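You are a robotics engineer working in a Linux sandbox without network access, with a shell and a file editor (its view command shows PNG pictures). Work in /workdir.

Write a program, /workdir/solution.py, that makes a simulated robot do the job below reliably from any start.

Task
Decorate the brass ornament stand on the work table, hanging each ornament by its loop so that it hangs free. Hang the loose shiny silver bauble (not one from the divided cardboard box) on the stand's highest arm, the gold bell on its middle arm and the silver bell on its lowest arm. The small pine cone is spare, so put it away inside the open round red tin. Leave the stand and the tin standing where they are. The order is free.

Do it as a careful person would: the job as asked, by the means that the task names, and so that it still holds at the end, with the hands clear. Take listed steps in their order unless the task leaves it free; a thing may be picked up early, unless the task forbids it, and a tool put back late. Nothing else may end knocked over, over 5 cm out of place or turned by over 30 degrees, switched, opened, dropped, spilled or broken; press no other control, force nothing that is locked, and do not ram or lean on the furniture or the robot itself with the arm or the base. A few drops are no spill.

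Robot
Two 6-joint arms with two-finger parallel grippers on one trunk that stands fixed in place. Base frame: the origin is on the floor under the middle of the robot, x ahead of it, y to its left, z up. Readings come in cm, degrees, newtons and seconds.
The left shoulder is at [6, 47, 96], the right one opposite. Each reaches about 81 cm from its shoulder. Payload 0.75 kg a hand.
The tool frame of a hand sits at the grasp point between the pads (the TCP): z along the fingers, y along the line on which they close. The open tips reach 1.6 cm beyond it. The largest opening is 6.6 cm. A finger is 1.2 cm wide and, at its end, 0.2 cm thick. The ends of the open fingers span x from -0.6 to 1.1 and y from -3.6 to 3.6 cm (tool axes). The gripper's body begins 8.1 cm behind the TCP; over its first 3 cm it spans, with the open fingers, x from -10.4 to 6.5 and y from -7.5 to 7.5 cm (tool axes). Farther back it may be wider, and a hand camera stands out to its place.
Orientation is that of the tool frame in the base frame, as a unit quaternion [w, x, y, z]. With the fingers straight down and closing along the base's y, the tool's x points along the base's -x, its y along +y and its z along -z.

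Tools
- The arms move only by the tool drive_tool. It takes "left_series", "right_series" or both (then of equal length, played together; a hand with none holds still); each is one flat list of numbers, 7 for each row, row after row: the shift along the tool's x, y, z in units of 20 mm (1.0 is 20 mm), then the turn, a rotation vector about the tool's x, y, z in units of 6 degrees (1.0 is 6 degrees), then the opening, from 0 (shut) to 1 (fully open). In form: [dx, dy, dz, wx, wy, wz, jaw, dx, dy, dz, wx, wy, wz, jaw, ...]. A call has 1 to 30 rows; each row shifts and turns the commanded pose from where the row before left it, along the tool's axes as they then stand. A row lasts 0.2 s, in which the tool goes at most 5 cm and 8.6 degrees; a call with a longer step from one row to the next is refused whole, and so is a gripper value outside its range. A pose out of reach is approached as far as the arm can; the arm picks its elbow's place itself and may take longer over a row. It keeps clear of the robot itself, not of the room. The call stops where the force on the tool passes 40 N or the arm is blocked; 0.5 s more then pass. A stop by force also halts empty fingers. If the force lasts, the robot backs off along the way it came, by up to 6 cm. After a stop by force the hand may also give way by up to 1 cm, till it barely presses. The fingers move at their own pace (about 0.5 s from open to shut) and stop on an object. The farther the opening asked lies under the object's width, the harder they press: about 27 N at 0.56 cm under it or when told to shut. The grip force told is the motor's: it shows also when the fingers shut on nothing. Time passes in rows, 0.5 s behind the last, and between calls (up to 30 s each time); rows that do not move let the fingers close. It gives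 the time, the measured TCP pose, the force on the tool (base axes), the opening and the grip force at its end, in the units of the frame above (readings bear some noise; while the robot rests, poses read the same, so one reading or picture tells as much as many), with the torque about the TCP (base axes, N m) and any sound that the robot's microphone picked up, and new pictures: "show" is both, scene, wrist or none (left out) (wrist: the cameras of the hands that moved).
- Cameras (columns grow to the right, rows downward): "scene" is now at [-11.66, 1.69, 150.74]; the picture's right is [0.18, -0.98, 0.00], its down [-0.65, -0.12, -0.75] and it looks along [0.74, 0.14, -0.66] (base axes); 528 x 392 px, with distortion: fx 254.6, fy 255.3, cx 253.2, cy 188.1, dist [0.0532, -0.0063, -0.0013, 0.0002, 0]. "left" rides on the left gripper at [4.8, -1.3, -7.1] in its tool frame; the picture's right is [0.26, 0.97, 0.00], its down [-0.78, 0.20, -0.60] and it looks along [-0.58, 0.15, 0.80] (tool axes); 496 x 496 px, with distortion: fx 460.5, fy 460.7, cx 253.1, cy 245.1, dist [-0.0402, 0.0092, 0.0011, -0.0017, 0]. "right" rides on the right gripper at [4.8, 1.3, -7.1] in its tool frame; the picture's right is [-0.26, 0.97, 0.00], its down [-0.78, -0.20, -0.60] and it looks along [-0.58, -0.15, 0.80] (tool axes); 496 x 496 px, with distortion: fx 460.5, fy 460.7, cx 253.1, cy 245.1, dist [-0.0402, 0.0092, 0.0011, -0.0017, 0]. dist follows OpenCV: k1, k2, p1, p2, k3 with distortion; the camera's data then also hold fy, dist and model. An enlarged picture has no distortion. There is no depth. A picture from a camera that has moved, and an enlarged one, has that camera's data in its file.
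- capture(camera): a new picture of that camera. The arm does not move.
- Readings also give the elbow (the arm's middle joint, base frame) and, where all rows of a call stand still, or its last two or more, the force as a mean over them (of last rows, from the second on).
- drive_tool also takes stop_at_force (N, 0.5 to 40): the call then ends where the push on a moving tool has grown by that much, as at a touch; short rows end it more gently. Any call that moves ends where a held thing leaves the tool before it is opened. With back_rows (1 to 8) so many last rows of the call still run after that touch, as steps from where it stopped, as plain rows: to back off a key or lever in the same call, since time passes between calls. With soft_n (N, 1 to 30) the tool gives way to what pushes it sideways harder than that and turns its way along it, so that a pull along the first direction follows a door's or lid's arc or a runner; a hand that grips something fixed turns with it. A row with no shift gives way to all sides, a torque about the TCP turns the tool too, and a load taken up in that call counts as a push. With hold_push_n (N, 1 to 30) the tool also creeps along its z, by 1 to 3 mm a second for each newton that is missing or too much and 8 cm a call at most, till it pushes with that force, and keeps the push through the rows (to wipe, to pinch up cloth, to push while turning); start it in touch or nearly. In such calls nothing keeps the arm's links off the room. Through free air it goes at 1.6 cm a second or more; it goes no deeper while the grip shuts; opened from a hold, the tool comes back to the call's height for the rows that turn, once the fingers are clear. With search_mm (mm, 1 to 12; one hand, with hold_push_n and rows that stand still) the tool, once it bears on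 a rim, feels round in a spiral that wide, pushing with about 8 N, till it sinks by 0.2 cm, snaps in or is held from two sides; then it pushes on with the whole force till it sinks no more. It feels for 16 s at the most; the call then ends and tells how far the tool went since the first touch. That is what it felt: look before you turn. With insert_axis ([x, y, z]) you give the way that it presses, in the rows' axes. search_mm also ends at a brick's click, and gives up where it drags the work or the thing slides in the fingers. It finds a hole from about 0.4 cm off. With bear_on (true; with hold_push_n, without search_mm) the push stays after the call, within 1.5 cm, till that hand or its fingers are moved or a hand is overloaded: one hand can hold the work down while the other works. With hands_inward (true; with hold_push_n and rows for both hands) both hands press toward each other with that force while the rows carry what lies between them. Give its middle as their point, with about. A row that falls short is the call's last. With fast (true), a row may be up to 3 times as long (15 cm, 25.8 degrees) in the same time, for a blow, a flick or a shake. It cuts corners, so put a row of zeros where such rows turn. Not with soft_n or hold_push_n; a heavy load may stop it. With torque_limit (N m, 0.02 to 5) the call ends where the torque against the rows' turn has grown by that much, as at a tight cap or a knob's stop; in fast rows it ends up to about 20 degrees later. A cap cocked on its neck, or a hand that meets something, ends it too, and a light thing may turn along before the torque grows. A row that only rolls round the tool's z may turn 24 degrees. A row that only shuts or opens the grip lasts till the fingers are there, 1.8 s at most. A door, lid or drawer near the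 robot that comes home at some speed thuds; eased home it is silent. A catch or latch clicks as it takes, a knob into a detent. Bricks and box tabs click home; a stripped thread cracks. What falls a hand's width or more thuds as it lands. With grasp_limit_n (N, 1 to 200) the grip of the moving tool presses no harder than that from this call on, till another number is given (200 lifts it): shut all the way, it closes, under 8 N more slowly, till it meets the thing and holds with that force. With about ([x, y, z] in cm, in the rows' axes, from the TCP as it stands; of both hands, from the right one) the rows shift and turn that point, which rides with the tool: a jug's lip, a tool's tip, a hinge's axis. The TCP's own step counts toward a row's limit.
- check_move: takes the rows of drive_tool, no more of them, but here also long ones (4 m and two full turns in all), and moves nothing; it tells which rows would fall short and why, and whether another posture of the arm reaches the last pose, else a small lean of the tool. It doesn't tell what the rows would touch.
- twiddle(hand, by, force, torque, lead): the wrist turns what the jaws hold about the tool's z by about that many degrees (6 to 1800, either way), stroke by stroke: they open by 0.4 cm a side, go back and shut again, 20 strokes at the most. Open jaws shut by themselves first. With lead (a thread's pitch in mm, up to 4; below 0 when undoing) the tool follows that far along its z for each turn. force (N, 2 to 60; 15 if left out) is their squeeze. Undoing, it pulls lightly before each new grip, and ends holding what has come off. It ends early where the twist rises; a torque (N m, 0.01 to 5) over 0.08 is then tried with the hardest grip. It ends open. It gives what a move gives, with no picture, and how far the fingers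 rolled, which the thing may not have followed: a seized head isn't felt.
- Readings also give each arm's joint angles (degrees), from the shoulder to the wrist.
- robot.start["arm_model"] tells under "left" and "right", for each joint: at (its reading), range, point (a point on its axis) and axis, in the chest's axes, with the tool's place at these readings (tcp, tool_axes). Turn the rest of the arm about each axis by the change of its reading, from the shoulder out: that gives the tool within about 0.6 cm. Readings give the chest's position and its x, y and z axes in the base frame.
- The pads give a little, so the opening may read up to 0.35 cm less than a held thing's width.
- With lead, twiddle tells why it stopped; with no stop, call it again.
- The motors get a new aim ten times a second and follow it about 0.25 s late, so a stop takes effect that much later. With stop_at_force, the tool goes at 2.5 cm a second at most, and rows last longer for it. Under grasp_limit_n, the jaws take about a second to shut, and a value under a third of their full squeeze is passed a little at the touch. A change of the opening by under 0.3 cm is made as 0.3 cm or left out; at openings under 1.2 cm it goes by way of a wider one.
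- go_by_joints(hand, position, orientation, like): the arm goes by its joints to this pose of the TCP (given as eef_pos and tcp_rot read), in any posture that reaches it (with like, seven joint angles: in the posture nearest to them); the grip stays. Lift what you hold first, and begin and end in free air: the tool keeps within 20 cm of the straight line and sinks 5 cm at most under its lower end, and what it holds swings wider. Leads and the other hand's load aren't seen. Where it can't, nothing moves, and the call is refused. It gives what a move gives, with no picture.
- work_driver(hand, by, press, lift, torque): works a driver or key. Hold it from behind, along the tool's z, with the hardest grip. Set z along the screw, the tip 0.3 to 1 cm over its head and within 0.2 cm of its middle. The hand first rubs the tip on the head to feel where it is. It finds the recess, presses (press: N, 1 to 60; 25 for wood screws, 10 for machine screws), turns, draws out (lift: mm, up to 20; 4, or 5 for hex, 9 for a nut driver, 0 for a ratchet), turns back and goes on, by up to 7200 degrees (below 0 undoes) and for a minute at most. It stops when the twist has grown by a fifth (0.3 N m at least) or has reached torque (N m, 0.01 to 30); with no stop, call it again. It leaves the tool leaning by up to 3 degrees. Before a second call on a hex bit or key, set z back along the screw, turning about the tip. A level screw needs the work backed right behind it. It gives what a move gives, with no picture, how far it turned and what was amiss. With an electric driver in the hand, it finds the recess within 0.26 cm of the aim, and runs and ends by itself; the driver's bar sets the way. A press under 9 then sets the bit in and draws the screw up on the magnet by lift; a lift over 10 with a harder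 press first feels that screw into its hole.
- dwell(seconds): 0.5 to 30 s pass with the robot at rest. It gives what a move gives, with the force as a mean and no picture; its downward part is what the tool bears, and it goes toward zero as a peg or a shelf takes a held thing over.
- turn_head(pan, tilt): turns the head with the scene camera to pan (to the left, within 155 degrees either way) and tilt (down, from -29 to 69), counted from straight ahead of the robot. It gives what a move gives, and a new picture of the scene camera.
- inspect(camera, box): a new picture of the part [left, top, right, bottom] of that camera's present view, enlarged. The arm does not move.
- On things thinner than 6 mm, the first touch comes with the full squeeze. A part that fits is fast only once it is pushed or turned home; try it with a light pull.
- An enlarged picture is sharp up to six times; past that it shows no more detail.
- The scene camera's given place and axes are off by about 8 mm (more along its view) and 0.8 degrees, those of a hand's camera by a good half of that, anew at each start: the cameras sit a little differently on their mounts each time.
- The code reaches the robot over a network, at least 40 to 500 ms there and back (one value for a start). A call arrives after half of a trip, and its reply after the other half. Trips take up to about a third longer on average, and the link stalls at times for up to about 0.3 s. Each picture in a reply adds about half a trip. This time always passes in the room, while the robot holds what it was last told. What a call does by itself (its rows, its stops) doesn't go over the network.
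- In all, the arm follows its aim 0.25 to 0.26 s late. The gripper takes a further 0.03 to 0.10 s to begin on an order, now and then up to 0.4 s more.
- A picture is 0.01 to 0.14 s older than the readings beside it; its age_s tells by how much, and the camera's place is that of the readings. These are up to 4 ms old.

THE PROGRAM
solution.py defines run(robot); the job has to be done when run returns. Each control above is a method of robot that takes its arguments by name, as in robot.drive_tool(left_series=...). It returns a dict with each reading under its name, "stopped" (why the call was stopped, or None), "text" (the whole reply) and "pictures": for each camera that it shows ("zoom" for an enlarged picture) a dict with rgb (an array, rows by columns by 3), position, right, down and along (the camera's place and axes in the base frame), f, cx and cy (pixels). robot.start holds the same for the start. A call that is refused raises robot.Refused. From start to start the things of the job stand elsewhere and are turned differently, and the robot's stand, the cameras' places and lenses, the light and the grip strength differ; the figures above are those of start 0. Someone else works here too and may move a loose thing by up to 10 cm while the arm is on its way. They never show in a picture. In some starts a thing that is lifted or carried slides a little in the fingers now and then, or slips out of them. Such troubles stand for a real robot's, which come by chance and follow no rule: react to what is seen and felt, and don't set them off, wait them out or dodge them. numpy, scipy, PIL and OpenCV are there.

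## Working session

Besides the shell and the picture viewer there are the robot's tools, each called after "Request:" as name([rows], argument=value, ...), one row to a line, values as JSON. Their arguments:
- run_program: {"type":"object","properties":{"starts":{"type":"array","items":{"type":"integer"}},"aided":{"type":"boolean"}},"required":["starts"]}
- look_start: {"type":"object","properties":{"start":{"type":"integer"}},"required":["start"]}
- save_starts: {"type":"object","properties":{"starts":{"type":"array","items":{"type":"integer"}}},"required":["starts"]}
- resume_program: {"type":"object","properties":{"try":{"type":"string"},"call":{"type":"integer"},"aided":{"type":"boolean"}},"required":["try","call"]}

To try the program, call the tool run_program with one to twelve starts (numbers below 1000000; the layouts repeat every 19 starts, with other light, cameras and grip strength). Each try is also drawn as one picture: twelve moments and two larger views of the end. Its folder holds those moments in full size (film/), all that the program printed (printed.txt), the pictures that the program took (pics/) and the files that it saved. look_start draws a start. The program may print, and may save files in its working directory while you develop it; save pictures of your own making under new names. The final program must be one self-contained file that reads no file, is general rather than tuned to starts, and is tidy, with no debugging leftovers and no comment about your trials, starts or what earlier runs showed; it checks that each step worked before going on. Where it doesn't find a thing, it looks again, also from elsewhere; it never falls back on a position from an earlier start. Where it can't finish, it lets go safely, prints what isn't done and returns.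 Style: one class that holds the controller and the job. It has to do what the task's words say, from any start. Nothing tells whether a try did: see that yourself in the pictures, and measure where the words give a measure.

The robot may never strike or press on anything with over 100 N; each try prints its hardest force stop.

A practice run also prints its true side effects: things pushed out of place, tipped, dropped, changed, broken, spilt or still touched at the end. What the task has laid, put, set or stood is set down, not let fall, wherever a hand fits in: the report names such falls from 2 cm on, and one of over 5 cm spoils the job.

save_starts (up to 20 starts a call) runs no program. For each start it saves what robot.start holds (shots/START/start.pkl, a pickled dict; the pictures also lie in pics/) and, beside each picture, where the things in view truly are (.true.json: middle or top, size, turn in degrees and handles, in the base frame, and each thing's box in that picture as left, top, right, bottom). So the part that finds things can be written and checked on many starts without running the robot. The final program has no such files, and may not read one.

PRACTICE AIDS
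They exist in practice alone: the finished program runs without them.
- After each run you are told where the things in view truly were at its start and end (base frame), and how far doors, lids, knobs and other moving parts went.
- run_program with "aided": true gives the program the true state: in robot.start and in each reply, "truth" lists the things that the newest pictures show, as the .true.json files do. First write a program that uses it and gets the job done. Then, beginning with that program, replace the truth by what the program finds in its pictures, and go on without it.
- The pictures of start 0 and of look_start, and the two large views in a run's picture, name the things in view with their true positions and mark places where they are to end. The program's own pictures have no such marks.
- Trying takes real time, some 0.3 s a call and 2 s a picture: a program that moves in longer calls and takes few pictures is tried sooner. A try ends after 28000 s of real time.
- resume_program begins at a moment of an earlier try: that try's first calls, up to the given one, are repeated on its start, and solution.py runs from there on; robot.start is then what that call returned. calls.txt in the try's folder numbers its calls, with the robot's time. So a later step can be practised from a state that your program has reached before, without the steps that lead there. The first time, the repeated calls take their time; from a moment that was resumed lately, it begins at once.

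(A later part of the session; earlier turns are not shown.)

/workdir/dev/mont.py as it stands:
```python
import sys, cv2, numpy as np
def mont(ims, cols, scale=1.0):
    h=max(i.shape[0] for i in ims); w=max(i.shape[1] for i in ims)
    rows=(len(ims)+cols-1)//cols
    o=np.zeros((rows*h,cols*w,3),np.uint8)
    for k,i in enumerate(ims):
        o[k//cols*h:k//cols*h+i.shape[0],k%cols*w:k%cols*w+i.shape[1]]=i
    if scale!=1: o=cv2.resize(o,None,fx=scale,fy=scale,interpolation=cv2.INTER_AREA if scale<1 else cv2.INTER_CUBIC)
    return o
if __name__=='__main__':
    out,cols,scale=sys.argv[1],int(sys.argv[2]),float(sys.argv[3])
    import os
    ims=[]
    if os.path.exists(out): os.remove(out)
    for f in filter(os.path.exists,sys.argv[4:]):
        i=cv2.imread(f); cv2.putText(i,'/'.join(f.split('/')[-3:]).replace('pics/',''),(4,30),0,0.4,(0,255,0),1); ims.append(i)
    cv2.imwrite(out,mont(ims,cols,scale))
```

```bash
cd /workdir; cat src/p7_job.py
```

```text
    # ------------------------------------------------------------ planning

    def feasible(self, hand, stages, costs, opening, spheres, least=0.3, margin=2.5, limit=np.inf):
        """Of the options, each with a tool pose in every stage, gives the indices, joints and costs of those that
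        the arm reaches without touching anything and that cost less than the limit."""
        kept, joints = np.arange(len(costs)), np.zeros((len(costs), 0, 6))
        for tools in stages:
            joints = np.concatenate([joints, self.joints_for(hand, tools[kept])[:, None]], 1)
            total = costs[kept] + strain(joints).max(1)
            good = (total < limit) & (np.ptp(joints, axis=1).max(1) < 45 * DEGREE)
            kept, joints, costs_so_far = kept[good], joints[good], total[good]
        room, total = np.full(len(kept), margin), costs_so_far
        for stage in np.roll(range(len(stages)), 2):
            room = np.minimum(room, self.room(hand, joints[:, stage], opening, spheres))
            total = costs_so_far + 8 * (1 - room / margin) ** 2
            good = (room > least) & (total < limit)
            kept, joints, room, costs_so_far, total = (each[good] for each in (kept, joints, room, costs_so_far, total))
        return kept, joints, total

    def gaps(self, thing, poses):
        """How far a thing's body is from the stand and the other things in each of the poses."""
        spheres, body = self.clutter(thing), thing.shape.solid
        centres = body[:, :3] @ poses[:, :3, :3].swapaxes(1, 2) + poses[:, None, :3, 3]
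        return (norm(centres[:, :, None] - spheres[:, :3], axis=-1) - body[:, 3:] - spheres[:, 3]).min((1, 2))

    def goals(self, thing):
        """The poses in which a thing may be let go, their costs, and the shifts from them to the stages on the way."""
        if not thing.arm:
            return self.tin_goals()
        arm = self.stand() @ ARMS[thing.arm]
        yaw, side, lean, sway = grid(range(-40, 41, 10), (-90, 90), range(-30, 31, 10),
                                     (-60, -45, -32, -20, -10, 0, 10, 20, 32, 45, 60))
        poses = (arm @ frame([HANG_AT, 0, RELEASE_HEIGHT], np.outer(sway * DEGREE, X)) @ about(Y, lean * DEGREE)
                 @ about(Z, (side + yaw) * DEGREE) @ frame(-thing.shape.loop * Z))
        costs = (yaw / 22) ** 2 + (lean / 14) ** 2 + (sway / 16) ** 2
        rise = (THREAD_HEIGHT - RELEASE_HEIGHT) * Z
        good = (np.hypot(yaw, lean) < 46) & (np.minimum(self.gaps(thing, poses), self.gaps(thing, frame(rise) @ poses)) > 0)
        return Data(poses=poses[good], costs=costs[good], opening=FULL_OPENING, final=True,
                    shifts=[rise + (ENTRY_AT - HANG_AT) * arm[:3, 0], rise, 0 * Z])

    def tin_goals(self):
        if self.tin.pose is None:
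            raise RuntimeError('the tin is not found')
        x, y, yaw = grid(np.linspace(-1.2, 1.2, 5), np.linspace(-1.2, 1.2, 5), range(0, 360, 20))
        level = frame(np.column_stack([x, y, 1.1 + 0 * x]), np.outer(yaw * DEGREE, Z))
        heading, tilt, roll = grid(range(0, 360, 30), (22, 45), range(0, 360, 30)) * DEGREE
        leaning = about(Z, heading) @ frame([-1, 0, 3.4]) @ about(Y, tilt) @ about(Z, roll) @ frame(-2.2 * Z)
        return Data(poses=frame(place_of(self.tin.pose)) @ np.vstack([level, leaning]), opening=5.4, final=True,
                    costs=np.r_[(x ** 2 + y ** 2) / 4, 6 + 8 * tilt], shifts=[8 * Z, 6 * Z, 0 * Z])

    def resting_goals(self, thing):
        """Poses in which a thing can be set down: in its first way or as it rests now, and on the table for sure,
        that is between spots that bore something. Lying, its loop should point at the robot."""
        shape, here = thing.shape, self.spot_under(thing.shape, thing.pose)
        known = np.array([here, place_of(self.stand())] + self.homes)
        spots = self.ground(np.unique((known[:, None] + known).reshape(-1, 3) / 2, axis=0))
        turns = about(Z, np.arange(0, 360, 24) * DEGREE)
        rests = np.vstack([turns @ shape.rests[0][0], turns @ grounded(shape, thing.pose)])
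        poses = frame(0.3 * Z) @ np.vstack([resting_at(shape, rests, spot) for spot in spots])
        gaps = self.gaps(thing, poses)
        costs = (norm(place_of(poses) - here, axis=1) / 8 + np.maximum(4 - gaps, 0)
                 + (poses[:, 2, 2] < 0.9) * (0 if shape.ball else 8 + 2 * poses[:, 0, 2]))
        good = gaps > min(1.5, gaps.max() - 0.1)
        return Data(poses=poses[good], costs=costs[good], opening=shape.grasps[1].opening, final=False,
                    shifts=[LIFT * Z, 0 * Z])

    def delivery(self, hand, thing, grasps, costs, starts, goals, best=None):
        """The cheapest pairing of a grasp with a goal, with the tool poses and joints of its stages, if it beats the
        best so far. `starts` are the postures from which the grasps set out."""
        costs, spheres = np.add.outer(costs, goals.costs).ravel(), self.obstacles(hand, thing)
        for pairs in np.array_split(np.argsort(costs), len(costs) // 3000 + 1)[:40]:
            limit = best.cost if best else np.inf
            if not len(pairs) or costs[pairs[0]] + 1 > limit:
                break
            grasp, goal = divmod(pairs, len(goals.poses))
            tools = goals.poses[goal] @ grasps[grasp]
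            stages = [frame(shift) @ tools for shift in goals.shifts] + [tools @ frame(-APPROACH * Z)]
            swing = np.abs(self.joints_for(hand, stages[0]) - starts[grasp]).max(1)
            kept, joints, totals = self.feasible(hand, stages, costs[pairs] + 0.6 * swing, goals.opening, spheres,
                                                 limit=limit)
            if len(kept):
                pick = np.argmin(totals)
                best = Data(hand=hand, grasp=grasps[grasp[kept[pick]]], goal=goals.poses[goal[kept[pick]]], goals=goals,
                            cost=totals[pick], tools=[stage[kept[pick]] for stage in stages], joints=joints[pick])
        return best

    def transfer(self, thing, pose, goals, hands):
        """The best way to take a thing from a pose to one of the goals, or None."""
        best, loop = None, carried(pose, solid_loop(thing.shape) - [0, 0, 0, 0.5])
        for kind, hand in product(thing.shape.grasps, hands):
            tools = pose @ kind.poses
            kept, joints, costs = self.feasible(hand, [tools @ frame(-APPROACH * Z), tools, frame(LIFT * Z) @ tools],
                                                kind.costs, kind.opening, np.vstack([self.obstacles(hand, thing), loop]),
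                                                limit=best.cost if best else np.inf)
            order = np.argsort(costs)[:300]
            way = self.delivery(hand, thing, kind.poses[kept[order]], costs[order], joints[order, -1], goals, best)
            best = best if way is best else altered(way, opening=kind.opening)
        return best

    def plan(self, thing, hands):
        """A way to the thing's goal, or else a way to set it down for a better grasp, or None."""
        goals, on_table = self.goals(thing), frame(self.table() * Z) @ grounded(thing.shape, thing.pose)
        pose = on_table if on_table[2, 3] > thing.pose[2, 3] else thing.pose
        direct = self.transfer(thing, pose, goals, hands)
        if direct and direct.cost < DIRECT_COST:
            return direct
        stops, first = self.resting_goals(thing), None
        for _ in range(6):
            step = self.transfer(thing, pose, stops, hands)
            if not step:
                break
            first, onward = first or step, self.transfer(thing, frame(-0.3 * Z) @ step.goal, goals, OTHER)
            if onward and (not direct or onward.cost < direct.cost - 6):
                return step
            apart = norm(place_of(stops.poses - step.goal), axis=1) / 6 + norm(spin_of(stops.poses @ inv(step.goal)), axis=1)
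            stops = altered(stops, costs=stops.costs + 8 * np.exp(-apart ** 2))
        return direct or first

    def redelivery(self, hand, thing, goals, near=None):
        """The stages to one of the goals with the thing as it now lies in the hand, little turned from a pose."""
        if near is not None:
            turns = norm(spin_of(goals.poses @ inv(near)), axis=1) / (20 * DEGREE)
            goals = altered(goals, costs=goals.costs + np.minimum(turns ** 2, 2 * turns))
        plan = self.delivery(hand, thing, inv(thing.grip)[None], np.zeros(1), self.joints(hand)[None], goals)
        if not plan:
            raise RuntimeError('its place is out of reach with this grip')
        return plan

    # ------------------------------------------------------------ picking up and letting go

    def accept(self, thing, found):
        """Takes a close look's fit as a resting thing's pose, and tells how far that is from the last one."""
        if found.share < 0.42 or found.seen < 0.3:
            raise RuntimeError(f'the {thing.name} is not where it was')
        before, thing.pose = thing.pose, found.pose
        return difference(thing.pose, before, thing.shape.middle)[:3]

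    def go_and_see(self, hand, thing, near):
        """Looks at a resting thing from a posture near the given one, and from elsewhere until it shows well."""
        shape, eyes, fits, screens = thing.shape, [], [], cubes(self.clutter(thing) + [0, 0, 0, 0.2])
        for _ in range(3):
            options = self.viewpoints(hand, apply(thing.pose, shape.middle), (19, 24, 30), range(30, 81, 10), 2.5)
            marks = apply(thing.pose, np.vstack([shape.solid, solid_loop(shape)[::3]])[:, :3])
            costs = (blindness(options.eyes, shape, thing.pose, eyes) + 2 * norm(options.joints - near, axis=1)
                     + 12 * hidden(options.eyes[:, None], marks[None], screens).mean(1))
            eyes.append(self.visit(hand, options, costs))
            view, spot = self.screened(self.look(hand), thing), self.spot_under(shape, thing.pose)
            fits.append(locate_resting(view, shape, spot, 3, shape.density, thing.pose))
            found = max(fits, key=lambda each: each.score)
            self.accept(thing, found)
            if found.wire_share > 0.55 or not thing.arm and found.share > 0.55:
                return

    def approach(self, thing, plan):
        return self.joints_for(plan.hand, thing.pose @ plan.grasp @ frame(-APPROACH * Z))

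    def check_hold(self, hand, thing):
        if not thing.shape.widths[0] < self.opening(hand) < thing.shape.widths[1]:
            raise RuntimeError('it is not in the fingers')

    def pick_up(self, hand, thing, plan):
        """Closes in on a thing until two looks agree on where it lies, takes it and lifts it."""
        shape, tool = thing.shape, thing.pose @ plan.grasp
        if plan.opening < FULL_OPENING:
            self.set_jaw(hand, plan.opening)
        for look in range(4):
            view = self.screened(self.look(hand), thing)
            moved = self.accept(thing, locate([view], shape, thing.pose[None], 1.5, shape.density, spread([3, 3, 0.25], 2)))
            tool = frame(moved) @ tool
            if look == 3 or norm(moved) > 1.5:
                raise RuntimeError(f'the {thing.name} has moved')
            if look and norm(moved) < 0.5:
                break
            self.glide(hand, tool @ frame(-NEAR * Z))
            self.settle(hand, tool @ frame(-NEAR * Z), 0.2)
        self.glide(hand, tool)
        self.settle(hand, tool, 0.25)
        self.set_jaw(hand, 0)
        grip = inv(self.tool(hand)) @ thing.pose
        thing.grip = frame(-apply(grip, place_of(plan.grasp))[1] * Y) @ grip
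        self.held[hand], thing.taken, thing.pose = thing, Data(tool=tool, grip=thing.grip, opening=plan.opening), None
        self.check_hold(hand, thing)
        self.glide(hand, frame(LIFT * Z) @ tool, 1.5)
        self.check_hold(hand, thing)

    def let_go(self, hand, thing, opening, retreat=True):
        tool = self.tool(hand)
        self.set_jaw(hand, opening)
        self.held[hand], thing.pose = None, tool @ thing.grip
        if retreat:
            self.glide(hand, tool @ frame(-APPROACH * Z))

    def set_down(self, hand, thing, above, tool, opening):
        """Lowers a thing from above its goal and lets it go."""
        self.settle(hand, above, 0.3)
        self.glide(hand, tool)
        self.settle(hand, tool, 0.25)
        self.let_go(hand, thing, max(opening, self.opening(hand) + 1.3))

    def put_back(self, hand, thing):
        """Sets a thing down the way it was taken."""
        above = frame(LIFT * Z) @ thing.taken.tool
        self.travel(hand, self.joints_for(hand, above))
        thing.grip = thing.taken.grip
        self.set_down(hand, thing, above, frame(0.4 * Z) @ thing.taken.tool, thing.taken.opening)

    # ------------------------------------------------------------ hanging and stowing

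    def watch(self, hand, thing, plan, shun=()):
        """Takes the free hand to where its camera sees the loop and the arm of the stand past the working hand."""
        target = apply(self.stand() @ ARMS[thing.arm], np.array([8, 0, -2]))
        postures = self.true_joints(plan.hand, plan.joints)
        options = self.viewpoints(hand, target, (27, 32, 38), range(0, 71, 10), 2.5,
                                  [arm_balls(plan.hand, joints) for joints in postures[::3]])
        rods = unit(apply(self.stand(), STAND.wires[0][::3]) - options.eyes[:, None])
        costs = (4 * (np.einsum('ijk,ik->ij', rods, unit(target - options.eyes)) < np.cos(26 * DEGREE)).mean(1)
                 + blindness(options.eyes, thing.shape, plan.goal, shun)
                 + 0.3 * norm(options.joints - self.joints(hand), axis=1))
        for tool, joints in zip(plan.tools[:2], postures):
            marks = apply(tool @ inv(plan.grasp), solid_of(thing.shape)[:, :3])
            screens = joined(arm_boxes(plan.hand, joints, 4), self.screens(thing))
            costs += 8 * hidden(options.eyes[:, None], marks[None], screens).mean(1)
        return self.visit(hand, options, costs)

    def view_of_stand(self, hand):
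        """A hand's view, corrected by the stand in it; or None, after a look from the head whether that has moved."""
        view = self.look(hand)
        if self.learn_from_stand(view):
            return view
        self.track_stand(self.zoom(WORKPLACE, 100, 2))
        return None

    def measure_grip(self, hand, thing):
        """Measures how the thing lies in the hand, from the free hand and the head; tells whether the loop was seen."""
        self.check_hold(hand, thing)
        views = [self.view_of_stand(OTHER[hand])]
        if not views[0]:
            return False
        tool, shape = self.tool(hand), thing.shape
        expected, head = tool @ thing.grip, self.screened(self.calibrated(altered(self.scene), 'scene'), thing)
        if in_sight(head, apply(expected, shape.wires[0])).mean() > 0.4:
            views.append(self.zoom(apply(expected, shape.loop * Z), 28))
        views, deviations = [self.screened(view, thing) for view in views], spread(1.2, 25 if shape.ball else 12)
        swing, roll = grid(range(-60, 61, 15), (-25, 0, 25)) * DEGREE
        for guesses, leeway in (expected[None], 1), (tool @ about(Y, swing) @ about(Z, roll) @ thing.grip, 2):
            found = locate(views, shape, guesses, 2.5, shape.density, leeway * deviations, expected)
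            if found.share > 0.45 and found.wire_share > 0.48:
                thing.grip = inv(tool) @ found.pose
                return True
        return False

    def line_up(self, hand, thing, plan, eyes):
        """Brings the loop before the tip of the arm until a look shows it in line with the rod."""
        for _ in range(9):
            seen = self.measure_grip(hand, thing)
            pose = self.tool(hand) @ thing.grip
            plan = self.redelivery(hand, thing, self.goals(thing), pose)
            error = difference(plan.tools[0] @ thing.grip, pose, thing.shape.loop * Z)
            if seen and norm(error[:3]) < 0.8 and norm(error[3:]) < 10 * DEGREE:
                return plan
            if not seen and len(eyes) > 3:
                raise RuntimeError('the loop cannot be seen')
            if not seen:
                eyes.append(self.watch(OTHER[hand], thing, plan, eyes))
            self.travel(hand, plan.joints[0])
            self.settle(hand, plan.tools[0], 0.3)
        raise RuntimeError('the loop does not stay in line with the arm')

    def move_loop(self, hand, thing, along, height, pace=FINE_PACE):
        """Shifts the middle of the loop to a place along the thing's arm and above it."""
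        tool = self.tool(hand)
        aim = apply(self.stand() @ ARMS[thing.arm], along * X + height * Z)
        self.glide(hand, frame(aim - apply(tool @ thing.grip, thing.shape.loop * Z)) @ tool, pace)

    def hang(self, hand, thing, plan, eye):
        eyes = [eye]
        if not self.view_of_stand(OTHER[hand]):
            plan = self.redelivery(hand, thing, self.goals(thing), plan.goal)
        self.travel(hand, plan.joints[0])
        for _ in range(3):
            plan = self.line_up(hand, thing, plan, eyes)
            entry, threaded = plan.tools[:2]
            self.settle(hand, entry, 0.25)
            thing.placed = True
            self.glide(hand, threaded)
            seen = self.measure_grip(hand, thing)
            along, off = self.crossing(thing, self.tool(hand) @ thing.grip)
            if seen and 4 < along < ROD_LENGTH - 0.5 and off < LOOP_RADIUS:
                self.move_loop(hand, thing, HANG_AT, RELEASE_HEIGHT, 0.5)
                return self.let_go(hand, thing, FULL_OPENING)
            self.glide(hand, entry)
            thing.placed = False
        raise RuntimeError('the loop does not go onto the arm')

    def stow(self, hand, thing, plan):
        """Sets the thing down in the tin, once two looks from above it agree on where the tin stands."""
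        self.travel(hand, plan.joints[0])
        for look in range(6):
            before, deviations = self.tin.pose, resting_deviations(self.tin.pose)
            views = [self.zoom(apply(before, TIN.middle), 44), self.look(hand)]
            found = locate(views[:1], TIN, before[None], 11, TIN.density, deviations)
            moved = self.accept(self.tin, locate(views, TIN, found.pose[None], 0.5, TIN.density, deviations))
            plan = self.redelivery(hand, thing, self.goals(thing), plan.goal)
            self.check_hold(hand, thing)
            if look and norm(moved) < 0.5:
                self.set_down(hand, thing, *plan.tools[1:3], plan.goals.opening)
                thing.placed = True
                return
            self.travel(hand, plan.joints[1])
        raise RuntimeError('the tin does not stand still')

    def handle(self, thing):
        """Takes a thing to its goal, or sets it down where it can be grasped better."""
        plan = self.plan(thing, OTHER)
        if not plan:
            hand = min(OTHER, key=lambda each: norm(shoulder(each) - place_of(thing.pose)))
            self.go_and_see(hand, thing, PARKED)
            self.park(hand)
            plan = self.plan(thing, OTHER)
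        if plan:
            self.go_and_see(plan.hand, thing, self.approach(thing, plan))
            plan = self.plan(thing, [plan.hand])
        if not plan:
            raise RuntimeError('no grasp leads to its place')
        hand, final = plan.hand, plan.goals.final
        self.travel(hand, self.approach(thing, plan))
        eye = self.watch(OTHER[hand], thing, plan) if final and thing.arm else None
        self.pick_up(hand, thing, plan)
        plan = self.redelivery(hand, thing, plan.goals, plan.goal)
        if not final:
            self.travel(hand, plan.joints[0])
            self.set_down(hand, thing, *plan.tools[:2], plan.goals.opening)
        elif thing.arm:
            self.hang(hand, thing, plan, eye)
        else:
            self.stow(hand, thing, plan)

    # ------------------------------------------------------------ the whole job

    def clear_hand(self, hand):
        """Puts back what a hand still holds, opens it and parks its arm."""
        thing = self.held[hand]
        if thing:
            self.set_jaw(hand, 0)
        if thing and self.opening(hand) > 1:
            if thing.placed:
                self.move_loop(hand, thing, ENTRY_AT, THREAD_HEIGHT)
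                thing.placed = False
            self.put_back(hand, thing)
        elif thing:
            self.let_go(hand, thing, FULL_OPENING, thing.placed)
            thing.pose = thing.pose if thing.placed else None
        self.park(hand)
        if self.jaw[hand] < FULL_OPENING:
            self.set_jaw(hand, FULL_OPENING)

    def attempt(self, name, step, *arguments):
        try:
            step(*arguments)
        except RuntimeError as trouble:
            print(f'{name}: {trouble}')
            return False
        return True

    def clear_away(self):
        """Clears both hands; each gets three tries, since the other one may be in its way."""
        for _ in range(3):
            if all([self.attempt(f'{hand} hand', self.clear_hand, hand) for hand in OTHER]):
                return
        raise RuntimeError('the hands cannot be cleared')

    def work(self):
        for hand in OTHER:
            self.jump(hand, PARKED)
        self.examine(self.find_stand(), self.things, last=True)
        self.homes = [self.spot_under(thing.shape, thing.pose) for thing in self.things if thing.pose is not None]
        for hand in OTHER:
            if not self.attempt('calibration', self.calibrate, hand):
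                self.clear_away()
                self.calibrate(hand)
        for _ in range(4 * MOST_TRIES):
            waiting = [thing for thing in self.ornaments if not thing.done and thing.tries < MOST_TRIES]
            checked = waiting or [thing for thing in self.ornaments if thing.done]
            if not self.attempt('survey', self.survey, [self.tin] + checked):
                self.clear_away()
            ready = [thing for thing in checked if not thing.placed and thing.pose is not None]
            if ready:
                thing = min(ready, key=lambda each: each.tries // 3)
                thing.tries += 1
                self.attempt(thing.name, self.handle, thing)
                self.clear_away()
            elif not waiting and all(thing.done or thing.tries >= MOST_TRIES for thing in checked):
                return


def run(robot):
    job = Decorator(robot)
    job.attempt('stopped', job.work)
    for thing in job.ornaments:
        if not thing.done:
            print(f'Not done: the {thing.name} is not seen', f'on the {thing.arm} arm.' if thing.arm else 'in the tin.')
```

```bash
cd /workdir; cat dev/hooks.py; cat dev/lg.sh; ls runs | tail -15
```

```text
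# ======== dev only
import pickle as _pk, time as _tm, traceback as _tb, threading as _th, os as _os
_LOG = open('log.txt', 'w'); _REC = []; _N = [0]; _J = [None]; _T0 = _tm.time()
np.set_printoptions(linewidth=200, suppress=True, precision=2)
def log(*a):
    j = _J[0]; print('%6.1f c%d' % (j.reading.get('clock', 0), j.ncall) if j else '', *a, file=_LOG, flush=True)
_NAMES={'gold bell ornament':'gold bell','silver bell ornament':'silver bell','shiny silver bauble':'silver bauble','pine cone ornament':'pine cone','round tin':'tin'}
def true_poses(truth):
    T={o['name']:o for o in truth}; out={}
    for k,n in _NAMES.items():
        if k in T:
            o=T[k]; P=frame(o['centre'],np.radians(o['yaw'])*Z)@about(X,np.radians(o['tilt']))
            out[n]=P@frame(-Z*(2.3 if 'bauble' in k else o['size'][2]/2))
    if 'top arm of the stand' in T:
        o=T['top arm of the stand']; a=np.radians(o['yaw']-90); out['stand']=frame(o['top'],a*Z)@frame([-7,0,-33.2])
    return out
def overlay(r,k=0,size=330):
    v=r.parts[k]; sc=size/len(v.rgb)
    im=cv2.resize(np.clip(v.rgb,0,255).astype(np.uint8)[...,::-1],(size,size),interpolation=cv2.INTER_CUBIC if sc>1 else cv2.INTER_AREA).copy()
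    _,u,n,w,vis=drawn(v,r.shape,r.pose)
    for x,o in list(zip((u+.5)*sc-.5,vis))[::2]:
        if np.abs(x).max()<1e4: cv2.circle(im,tuple(int(t) for t in np.round(x*8)),6,(255,255,0) if o else (0,0,255),-1,shift=3)
    cv2.putText(im,'%.2f w%.2f s%.2f'%(r.share,r.wire_share,r.seen),(3,size-5),0,.45,(0,255,0),1)
    return im
import sys as _sys
def _note(r, who, views, shape, extra=''):
    _N[0] += 1
    if r is not None and who != 'learn_from_fingers':
        for i in range(len(r.parts)):
            im = overlay(r, i); cv2.putText(im, '%d %s c%d' % (_N[0], who, _J[0].ncall), (3, 14), 0, .45, (0, 255, 0), 1); cv2.imwrite('o%03d_%d_%s.jpg' % (_N[0], i, who), im)
    name = [n for n in ('STAND','BELL','BAUBLE','CONE','TIN') if globals()[n] is shape]
    log('  locate', _N[0], who, *name, 'NONE' if r is None else 'share %.2f wire %.2f seen %.2f n %d' % (r.share, r.wire_share, r.seen, len(views)), extra)
    if who != 'learn_from_fingers':
        for v in views:
            if not hasattr(v, 'png'): v.png = cv2.imencode('.png', v.rgb)[1]
        _REC.append(dict(kind='locate', n=_N[0], who=who, views=[Data(**dict(vars(v), rgb=v.png)) for v in views], shape=name, pose=None if r is None else r.pose, truth=dict(_J[0].truth), stand=_J[0].stand(), args=_A[0]))
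_A = [None]
_locate, _locate_resting, _search = locate, locate_resting, search
def locate(views, shape, *a, **k):
    who = _sys._getframe(1).f_code.co_name
    r = _locate(views, shape, *a, **k)
    if who not in ('locate_resting', '<listcomp>') and _J[0]:
        e = a[4] if len(a) > 4 else a[0][0]; _A[0] = a
        _note(r, who, views, shape, 'd %s' % (difference(r.pose, e, shape.middle) * [1, 1, 1, 57.3, 57.3, 57.3]).round(1))
    return r
def locate_resting(view, shape, *a):
    who = _sys._getframe(1).f_code.co_name
    r = _locate_resting(view, shape, *a); _A[0] = a
    if who != 'search': _note(r, who, [view], shape, 'at %s axis %s' % (place_of(r.pose), r.pose[:3, 2]))
    return r
def search(view, shape, spots, *a):
    r = _search(view, shape, spots, *a); _A[0] = None
    _note(r, 'search', [view], shape, '%s spots %d' % (view.camera, len(spots)) + ('' if r is None else ' at %s axis %s tint %s' % (place_of(r.pose), r.pose[:3, 2], tint(view, shape, r.pose))))
    return r
def _wrap(name, after=None, before=None):
    f = getattr(Decorator, name)
    def g(self, *a, **k):
        b = before(self, *a, **k) if before else None
        try:
            r = f(self, *a, **k)
        except RuntimeError as e:
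            log('  !!', name, e); raise
        if after: after(self, r, b, *a, **k)
        return r
    setattr(Decorator, name, g)
def _called(self, r, b, control, **k):
    self.ncall += 1
    if r.get('truth'):
        for n, P in true_poses(r['truth']).items():
            if n in self.truth and norm(place_of(P) - place_of(self.truth[n])) > 0.7 and not any(t and t.name == n for t in self.held.values()): log('  TRUTH', n, place_of(self.truth[n]).round(1), '->', place_of(P).round(1), P[:3, 2])
            self.truth[n] = P
    if r.get('stopped'): log('  STOPPED', control, r['stopped'], '|', r['text'][:300].replace('\n', ' '))
    r.pop('text', None)
_wrap('call', _called)
def _followed(self, r, b, hand, path, pace, *a):
    g = np.atleast_2d(path)[-1]; q = self.joints(hand)
    _REC.append(dict(kind='follow', hand=hand, start=b, goal=g, q=q, cmd=self.command[hand], rising=self.rising[hand].copy(), pace=pace))
    log('    follow', hand, pace, 'dq', np.degrees(g - b).round(1), 'err', np.degrees(q - g), 'tcp', place_of(self.tool(hand)) - place_of(self.tool(hand, g)), 'w %.2f' % self.opening(hand))
_wrap('follow', _followed, lambda self, hand, *a: self.joints(hand))
_wrap('learn', lambda self, r, b, view, found, *a: log('  learn', view.camera, r, 'offs', np.degrees(self.state[OFFSETS[view.camera]]) if view.camera in OTHER else '', 'mount', self.state[MOUNTS[view.camera]] * [1, 1, 1, 57.3, 57.3, 57.3], 'stand', self.state[STAND_POSE] * [1, 1, 1, 57.3]))
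def _planned(self, r, b, thing, hands):
    if not r: return log('plan', thing.name, 'NONE', place_of(thing.pose), thing.pose[:3, 2])
    p, final = r, r.goals.final; t = thing.pose @ p.grasp; g = p.tools[-2]
    hp = lambda t: 'head %.0f pitch %.0f yz %.2f xz %.2f' % (np.degrees(np.arctan2(t[1, 2], t[0, 2])), -np.degrees(np.arcsin(t[2, 2])), t[2, 1], t[2, 0])
    log('plan', thing.name, p.hand, final, 'cost %.1f' % p.cost, '| pick', hp(t), '| goal', hp(g), 'tilt %.0f' % np.degrees(np.arccos(min(1, p.goal[2, 2]))), 'yaw %.0f' % np.degrees(np.arcsin((self.stand() @ ARMS[thing.arm])[:3, 0] @ p.goal[:3, 0])) if thing.arm else '', 'hold', place_of(p.grasp).round(1), 'q', np.degrees(self.joints_for(p.hand, t)).round(), np.degrees(p.joints[-2]).round(), 'cpu %.1f' % (_tm.process_time() - b))
_wrap('plan', _planned, lambda *a: _tm.process_time())
_wrap('set_jaw', lambda self, r, b, hand, o: log('  jaw', hand, o, '->', self.opening(hand), self.reading[hand + '_grip_force']))
_wrap('measure_grip', lambda self, r, b, hand, thing: log('  grip', r, 'change', difference(thing.grip, b, thing.shape.loop * Z) * [1, 1, 1, 57.3, 57.3, 57.3], 'loop in arm', apply(inv(self.stand() @ ARMS[thing.arm]) @ self.tool(hand) @ thing.grip, thing.shape.loop * Z)), lambda self, hand, thing: thing.grip)
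_wrap('watch', lambda self, r, b, hand, *a: log('  watch', hand, r - place_of(self.stand())))
_wrap('survey', lambda self, r, b, things: log('surveyed', [(t.name, 'done' if t.done else 'placed' if t.placed else None if t.pose is None else 'err %.1f' % norm(place_of(self.stand() @ inv(self.truth['stand']) @ self.truth[t.name]) - place_of(t.pose)) if t.name in self.truth and 'stand' in self.truth else 'seen') for t in things]))
for _n in ('handle', 'pick_up', 'hang', 'stow', 'let_go', 'put_back', 'calibrate', 'set_down', 'travel', 'glide'):
    _wrap(_n, None, (lambda n: lambda self, *a, **k: log(n, *[getattr(x, 'name', x) for x in a if isinstance(x, str) or hasattr(x, 'name')]) if n not in ('travel', 'glide') else None)(_n))
_init = Decorator.__init__
def _new_init(self, robot):
    self.ncall = 0; self.truth = true_poses(robot.start.get('truth') or []); _init(self, robot); _J[0] = self
Decorator.__init__ = _new_init
_run = run
def run(robot):
    def bite():
        print('WATCHDOG', flush=True); _pk.dump(_REC, open('rec.pkl', 'wb')); _os._exit(3)
    t = _th.Timer(4000, bite); t.daemon = True; t.start()
    try:
        _run(robot)
    except Exception:
        log(_tb.format_exc()); print(_tb.format_exc()[-400:])
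    finally:
        t.cancel(); _pk.dump(_REC, open('rec.pkl', 'wb')); log('end real %.0f cpu %.0f' % (_tm.time() - _T0, _tm.process_time()))
#!/bin/bash
# lg.sh run from to : compact log between sim times
awk -v a=${2:-0} -v b=${3:-1e9} '$1>=a && $1<=b' runs/$1/log.txt | grep -vE "follow|learn_from_fingers|learn (left|right|scene) True|learn_from_stand STAND share 0.[6-9]|!! (travel|glide|hang|follow|plan|pick_up|stow)" | sed -E 's/yz [-0-9.]+ xz [-0-9.]+//g; s/hold \[[^]]*\]//; s/  +/ /g; s/\.([] ])/\1/g; s/\[ /[/g; s/ \]/]/g; s/locate //; s/share //; s/wire /w/; s/seen /s/; s/^ //' | cut -c1-${W:-170}
011_start35
011_start36
011_start37
012_start38
012_start39
012_start40
012_start41
012_start42
012_start43
012_start44
012_start45
012_start46
012_start47
012_start48
012_start49
```

```bash
cd /workdir; grep -n "out of reach\|not where\|does not go" runs/012_start39/log.txt runs/012_start42/log.txt runs/012_start43/log.txt | cut -c1-200; wc -l runs/012_start{39,42,43}/log.txt
```

```text
runs/012_start39/log.txt:75: 123.0 c41   !! hang its place is out of reach with this grip
runs/012_start39/log.txt:76: 123.0 c41   !! handle its place is out of reach with this grip
runs/012_start42/log.txt:112: 231.0 c69   !! pick_up the silver bauble is not where it was
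runs/012_start42/log.txt:113: 231.0 c69   !! handle the silver bauble is not where it was
runs/012_start42/log.txt:135: 281.1 c85   !! pick_up the silver bauble is not where it was
runs/012_start42/log.txt:136: 281.1 c85   !! handle the silver bauble is not where it was
runs/012_start43/log.txt:200: 321.4 c115   !! hang the loop does not go onto the arm
runs/012_start43/log.txt:201: 321.4 c115   !! handle the loop does not go onto the arm
runs/012_start43/log.txt:223: 364.6 c131   !! handle the silver bell is not where it was
   292 runs/012_start39/log.txt
   281 runs/012_start42/log.txt
   323 runs/012_start43/log.txt
   896 total
```

```bash
cd /workdir; W=190 dev/lg.sh 012_start39 80 170; echo; W=170 dev/lg.sh 012_start43 270 375
```

```text
81.1 c26 22 confirm TIN 0.79 w0.00 s1.00 n 1 at [67.91 -15.26 76.07] axis [-0 -0.01 1]
81.1 c26 23 confirm BELL 0.80 w0.85 s1.00 n 1 at [69.3 18.7 75.83] axis [-0.03 -0.01 1]
81.1 c26 24 confirm BAUBLE 0.75 w0.58 s1.00 n 1 at [74.76 27.07 78.93] axis [0.65 0.65 -0.39]
81.1 c26 25 confirm BELL 0.79 w0.76 s1.00 n 1 at [45.88 0.69 75.89] axis [-0.03 -0 1]
81.1 c26 26 confirm CONE 0.80 w0.71 s1.00 n 1 at [48.42 -7.66 75.93] axis [-0 -0 1]
81.1 c26 surveyed [('tin', 'err 0.2'), ('gold bell', 'err 0.3'), ('silver bauble', 'err 0.2'), ('silver bell', 'err 0.1'), ('pine cone', 'err 0.1')]
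81.1 c26 handle gold bell
81.1 c26 plan gold bell left True cost 12.0 | pick head -42 pitch 37 | goal head -54 pitch 33 tilt 10 yaw 39 q [21 59 61 62 18 -81] [26 38 67 49 30 -56] cpu 0.4
91.7 c28 27 go_and_see BELL 0.73 w0.64 s1.00 n 1 at [69.23 18.59 75.76] axis [-0.04 0 1]
91.7 c28 plan gold bell left True cost 11.7 | pick head -42 pitch 36 | goal head -54 pitch 33 tilt 10 yaw 39 q [21 59 62 66 18 -85] [26 38 67 49 30 -56] cpu 0.3
105.9 c31 watch right [2.72 -23.99 29.56]
105.9 c31 pick_up left gold bell
105.9 c32 28 pick_up BELL 0.70 w0.78 s0.79 n 1 d [-0 -0.1 0.1 -1.3 0.5 0.9]
108.2 c34 29 pick_up BELL 0.70 w0.79 s0.82 n 1 d [-0.1 0 -0 0.3 0.4 -0.2]
115.3 c36 jaw left 0 -> 3.43 11.7
118.2 c37 hang left gold bell
123.0 c41 32 measure_grip BELL 0.60 w0.49 s0.64 n 2 d [0.2 0.3 0.2 0.7 1.1 -0.7]
123.0 c41 grip True change [-0.22 0.33 -0.14 0.49 1.42 -0.15] loop in arm [13.68 -0.16 0.73]
123.0 c41 !! handle its place is out of reach with this grip
126.4 c42 jaw left 0 -> 3.43 12.1
126.4 c42 put_back left gold bell
129.9 c43 set_down left gold bell
133.7 c44 let_go left gold bell
135.8 c45 jaw left 6.6 -> 6.6 0.1
154.3 c53 34 confirm TIN 0.78 w0.00 s1.00 n 1 at [67.83 -15.33 76.05] axis [-0 -0 1]
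154.3 c53 35 confirm BELL 0.80 w0.83 s1.00 n 1 at [69.56 18.86 75.65] axis [-0.03 -0.01 1]
154.3 c53 36 confirm BAUBLE 0.76 w0.60 s1.00 n 1 at [74.72 27.01 78.9] axis [0.66 0.65 -0.38]
154.3 c53 37 confirm BELL 0.81 w0.78 s1.00 n 1 at [45.78 0.66 75.95] axis [-0.04 -0 1]
154.3 c53 38 confirm CONE 0.78 w0.69 s1.00 n 1 at [48.31 -7.69 75.92] axis [0 -0 1]
154.3 c53 surveyed [('tin', 'err 0.2'), ('gold bell', 'err 0.6'), ('silver bauble', 'err 0.2'), ('silver bell', 'err 0.1'), ('pine cone', 'err 0.1')]
154.3 c53 handle gold bell
154.3 c53 plan gold bell left True cost 12.7 | pick head -43 pitch 33 | goal head -38 pitch 34 tilt 0 yaw 30 q [19 58 66 82 19 -103] [30 33 75 23 16 -32] cpu 0.5
167.3 c56 39 go_and_see BELL 0.69 w0.74 s1.00 n 1 at [69 18.3 75.68] axis [-0 0.01 1]
167.3 c56 plan gold bell left True cost 11.2 | pick head -41 pitch 38 | goal head -54 pitch 33 tilt 10 yaw 39 q [21 59 61 59 18 -75] [26 38 67 49 30 -56] cpu 0.4

270.1 c90 watch right [8.51 -30.51 18]
270.1 c90 pick_up left silver bell
270.1 c91 57 pick_up BELL 0.72 w0.86 s0.78 n 1 d [-0.1 -0.1 0 0.2 -0.5 -0.9]
274.1 c94 58 pick_up BELL 0.73 w0.78 s0.82 n 1 d [0.1 -0.1 -0 -0.4 -0.5 -0.6]
281.0 c96 jaw left 0 -> 3.45 11.6
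283.7 c97 hang left silver bell
287.3 c100 61 measure_grip BELL 0.63 w0.55 s0.76 n 1 d [-0.6 0.9 -0.1 1.5 -0.1 0.7]
287.3 c100 grip True change [0.45 0.77 -0.56 -1.42 0.07 0.89] loop in arm [13.98 -0.94 0.01]
290.1 c102 63 measure_grip BELL 0.62 w0.53 s0.77 n 1 d [-0.2 -0.2 0.1 -0.9 0.5 -0.8]
290.1 c102 grip True change [-0.02 -0.15 -0.11 1.15 0.2 -0.46] loop in arm [13.78 0.03 0.53]
296.1 c105 65 measure_grip BELL 0.61 w0.47 s0.72 n 1 d [0 0.4 -0.1 0.1 -0 1.3]
296.1 c105 66 measure_grip BELL 0.61 w0.46 s0.71 n 1 d [0 0.4 -0.1 0.2 0 1.3]
296.1 c105 grip False change [0 0 0 0 0 -0] loop in arm [7.34 0.06 0.39]
301.1 c107 68 measure_grip BELL 0.63 w0.51 s0.75 n 1 d [-0.1 0.2 -0 0.5 0.1 0.1]
301.1 c107 grip True change [0.07 0.1 -0.08 -0.31 0.25 0.39] loop in arm [13.47 -0.14 0.4]
305.5 c109 70 measure_grip BELL 0.63 w0.45 s0.70 n 1 d [0.1 0.2 -0.1 -1.2 -0.6 1.6]
305.5 c109 71 measure_grip BELL 0.63 w0.44 s0.70 n 1 d [0.1 0.2 -0.1 -1.2 -0.6 1.5]
305.5 c109 grip False change [0 0 0 -0 -0 -0] loop in arm [7.32 0.03 0.32]
310.3 c111 73 measure_grip BELL 0.60 w0.63 s0.79 n 1 d [0.2 -0.3 0.1 -0 0.6 0.4]
310.3 c111 grip True change [-0.22 -0.24 0.19 -0.24 0.59 -0.4] loop in arm [13.39 0.42 0.51]
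316.7 c114 75 measure_grip BELL 0.60 w0.46 s0.72 n 1 d [-0.1 0.6 -0.2 0.2 -0.3 -0.3]
316.7 c114 76 measure_grip BELL 0.62 w0.44 s0.74 n 1 d [-0.1 0.4 -0.1 -0.8 1.1 0.7]
316.7 c114 grip False change [0 0 0 0 -0 -0] loop in arm [7.22 -0 0.4]
321.4 c115 !! handle the loop does not go onto the arm
323.3 c116 jaw left 0 -> 3.45 11.4
323.3 c116 put_back left silver bell
326.0 c117 set_down left silver bell
329.8 c118 let_go left silver bell
331.9 c119 jaw left 6.6 -> 6.55 0.1
353.1 c128 78 confirm TIN 0.77 w0.00 s1.00 n 1 at [48.46 -23.99 76.29] axis [0 -0.01 1]
353.1 c128 79 confirm BELL 0.74 w0.78 s1.00 n 1 at [39.98 -7.73 76.17] axis [-0.03 0 1]
353.1 c128 80 confirm CONE 0.76 w0.69 s1.00 n 1 at [35.68 -14.48 76.16] axis [-0.02 -0.01 1]
353.1 c128 surveyed [('tin', 'err 0.3'), ('silver bell', 'err 0.1'), ('pine cone', 'err 0.1')]
353.1 c128 handle silver bell
353.1 c128 plan silver bell left True cost 6.4 | pick head -38 pitch 29 | goal head -8 pitch 30 tilt 0 yaw -10 q [67 52 83 -120 27 132] [65 49 62 -71 51 92] cpu 0.3
363.1 c129 TRUTH silver bell [39.3 -7.6 76] -> [42 -12.1 76] [0 0 1]
364.6 c131 81 go_and_see BELL 0.36 w0.21 s0.91 n 1 at [40.64 -11.89 76.35] axis [-0.02 0.01 1]
364.6 c131 !! handle the silver bell is not where it was
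373.8 c137 83 confirm TIN 0.78 w0.00 s1.00 n 1 at [48.45 -24 76.3] axis [0 -0.01 1]
373.8 c137 84 confirm BELL 0.23 w0.24 s1.00 n 1 at [39.2 -10.27 76.07] axis [-0 -0 1]
373.8 c137 85 confirm CONE 0.76 w0.67 s1.00 n 1 at [35.66 -14.49 76.15] axis [-0.02 -0.01 1]
373.8 c137 86 search BELL 0.73 w0.82 s1.00 n 1 scene spots 101 at [42.66 -12.23 76.08] axis [-0.01 -0 1] tint [-0.32 0.04 0.01]
373.8 c137 surveyed [('tin', 'err 0.3'), ('silver bell', 'err 0.1'), ('pine cone', 'err 0.1')]
373.8 c137 handle silver bell
373.8 c137 plan silver bell right True cost 11.0 | pick head 140 pitch 70 | goal head 22 pitch 70 tilt 0 yaw -20 q [34 45 73 25 71 67] [48 39 60 -6 66 -149] cpu 0.4
```

```bash
cd /workdir; W=190 dev/lg.sh 012_start42 195 340; ls runs/012_start42 | grep pick_up
```

```text
206.3 c59 42 go_and_see BAUBLE 0.81 w0.77 s1.00 n 1 at [71.39 23.01 78.71] axis [0.65 0.65 -0.38]
206.3 c59 plan silver bauble left True cost 10.3 | pick head -1 pitch 49 | goal head -78 pitch -31 tilt 14 yaw 10 q [24 61 51 -26 34 -116] [26 46 87 140 89 -18] cpu 0.3
222.3 c62 watch right [-31.11 5.58 40.23]
222.3 c62 pick_up left silver bauble
222.3 c63 43 pick_up BAUBLE 0.66 w0.00 s0.49 n 1 d [-0.1 -0 -0 -0 0 -0]
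225.4 c65 44 pick_up BAUBLE 0.42 w0.00 s0.70 n 1 d [-0.2 -0.5 -0 0.1 -0.1 -0.1]
228.1 c67 45 pick_up BAUBLE 0.66 w0.00 s0.49 n 1 d [0.2 0.5 -0.2 -0 -0 -0]
231.0 c69 46 pick_up BAUBLE 0.32 w0.11 s0.72 n 1 d [-0.2 -0.4 -0.2 -0.1 0.1 0.1]
231.0 c69 !! handle the silver bauble is not where it was
249.9 c77 48 confirm TIN 0.79 w0.00 s1.00 n 1 at [50.97 -21.24 76.19] axis [0 -0.01 1]
249.9 c77 49 confirm BAUBLE 0.71 w0.51 s1.00 n 1 at [71.63 22.95 78.99] axis [0.65 0.65 -0.39]
249.9 c77 50 confirm BELL 0.66 w0.69 s1.00 n 1 at [44 -6.4 76.05] axis [-0.02 -0.02 1]
249.9 c77 51 confirm CONE 0.77 w0.64 s1.00 n 1 at [40.2 -13.6 76.03] axis [-0 -0.02 1]
249.9 c77 surveyed [('tin', 'err 0.3'), ('silver bauble', 'err 0.2'), ('silver bell', 'err 0.1'), ('pine cone', 'err 0.2')]
249.9 c77 handle silver bauble
249.9 c77 plan silver bauble left True cost 10.3 | pick head -4 pitch 41 | goal head -82 pitch -37 tilt 10 yaw 10 q [24 58 59 -43 22 69] [28 50 84 142 95 156] cpu 0.3
262.2 c79 52 go_and_see BAUBLE 0.80 w0.77 s1.00 n 1 at [71.36 23.01 78.7] axis [0.65 0.65 -0.39]
262.2 c79 plan silver bauble left True cost 10.2 | pick head -1 pitch 50 | goal head -77 pitch -31 tilt 14 yaw 10 q [24 61 51 -26 34 -116] [26 46 88 141 89 -19] cpu 0.3
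277.9 c82 watch right [-31.14 5.55 40.23]
277.9 c82 pick_up left silver bauble
277.9 c83 53 pick_up BAUBLE 0.74 w0.00 s0.47 n 1 d [-0 -0 -0 -0 0 -0]
281.1 c85 54 pick_up BAUBLE 0.39 w0.03 s0.72 n 1 d [-0.2 -0.5 -0.1 0.1 -0.1 -0.1]
281.1 c85 !! handle the silver bauble is not where it was
299.9 c93 56 confirm TIN 0.79 w0.00 s1.00 n 1 at [50.95 -21.22 76.21] axis [0 -0.01 1]
299.9 c93 57 confirm BAUBLE 0.72 w0.51 s1.00 n 1 at [71.66 22.97 78.99] axis [0.65 0.65 -0.39]
299.9 c93 58 confirm BELL 0.65 w0.68 s1.00 n 1 at [44.03 -6.4 76.05] axis [-0.03 -0.02 1]
299.9 c93 59 confirm CONE 0.77 w0.64 s1.00 n 1 at [40.19 -13.59 76.04] axis [-0 -0.02 1]
299.9 c93 surveyed [('tin', 'err 0.3'), ('silver bauble', 'err 0.1'), ('silver bell', 'err 0.1'), ('pine cone', 'err 0.1')]
299.9 c93 handle silver bauble
299.9 c93 plan silver bauble left True cost 10.3 | pick head -4 pitch 41 | goal head -82 pitch -37 tilt 10 yaw 10 q [24 58 59 -43 22 69] [28 50 84 142 95 155] cpu 0.3
312.7 c95 60 go_and_see BAUBLE 0.80 w0.77 s1.00 n 1 at [71.35 23.01 78.69] axis [0.65 0.65 -0.38]
312.7 c95 plan silver bauble left True cost 10.2 | pick head -1 pitch 50 | goal head -77 pitch -31 tilt 14 yaw 10 q [24 61 51 -26 34 -116] [26 46 88 141 89 -19] cpu 0.3
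328.5 c98 watch right [-31.18 5.5 40.23]
328.5 c98 pick_up left silver bauble
328.5 c99 61 pick_up BAUBLE 0.74 w0.00 s0.47 n 1 d [0 -0 0 -0 0 -0]
331.7 c101 62 pick_up BAUBLE 0.64 w0.29 s0.63 n 1 d [-0 -0 -0.2 0.3 -0.3 0]
338.9 c103 jaw left 0 -> 5.84 12.4
o029_0_pick_up.jpg
o030_0_pick_up.jpg
o043_0_pick_up.jpg
o044_0_pick_up.jpg
o045_0_pick_up.jpg
o046_0_pick_up.jpg
o053_0_pick_up.jpg
o054_0_pick_up.jpg
o061_0_pick_up.jpg
o062_0_pick_up.jpg
o074_0_pick_up.jpg
o075_0_pick_up.jpg
o088_0_pick_up.jpg
o089_0_pick_up.jpg
```

```bash
cd /workdir; python3 dev/mont.py v/m.png 4 1 runs/012_start42/o04{3,4,5,6}_0_pick_up.jpg runs/012_start42/o05{3,4}_0_pick_up.jpg runs/012_start42/o06{1,2}_0_pick_up.jpg; cat dev/g1.py | head -40
```

```text
exec(open('/workdir/dev/lib.py').read())
import types
def load(run, who):
    out=[]
    for r in pickle.load(open(f'/workdir/runs/{run}/rec.pkl','rb')):
        if r['kind']=='locate' and r['who']==who:
            for v in r['views']:
                if v.rgb.ndim<3: v.rgb=cv2.imdecode(v.rgb,1)
            r['shape']=globals()[r['shape'][0]]; r['run']=run; out.append(r)
    return out
if __name__=='__main__':
    cases=[]
    for s in (0,8,4,1):
        for r in load(f'009_start{s}','measure_grip'):
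            if r['args'][1]==2:
                cases.append(dict(run=r['run'],n=r['n'],views=r['views'],shape='BELL' if r['shape'] is BELL else 'BAUBLE',expected=r['args'][4],truth=r['truth'],stand=r['stand']))
    print(len(cases)); pickle.dump(cases,open('/workdir/dev/grip_cases.pkl','wb'))
```

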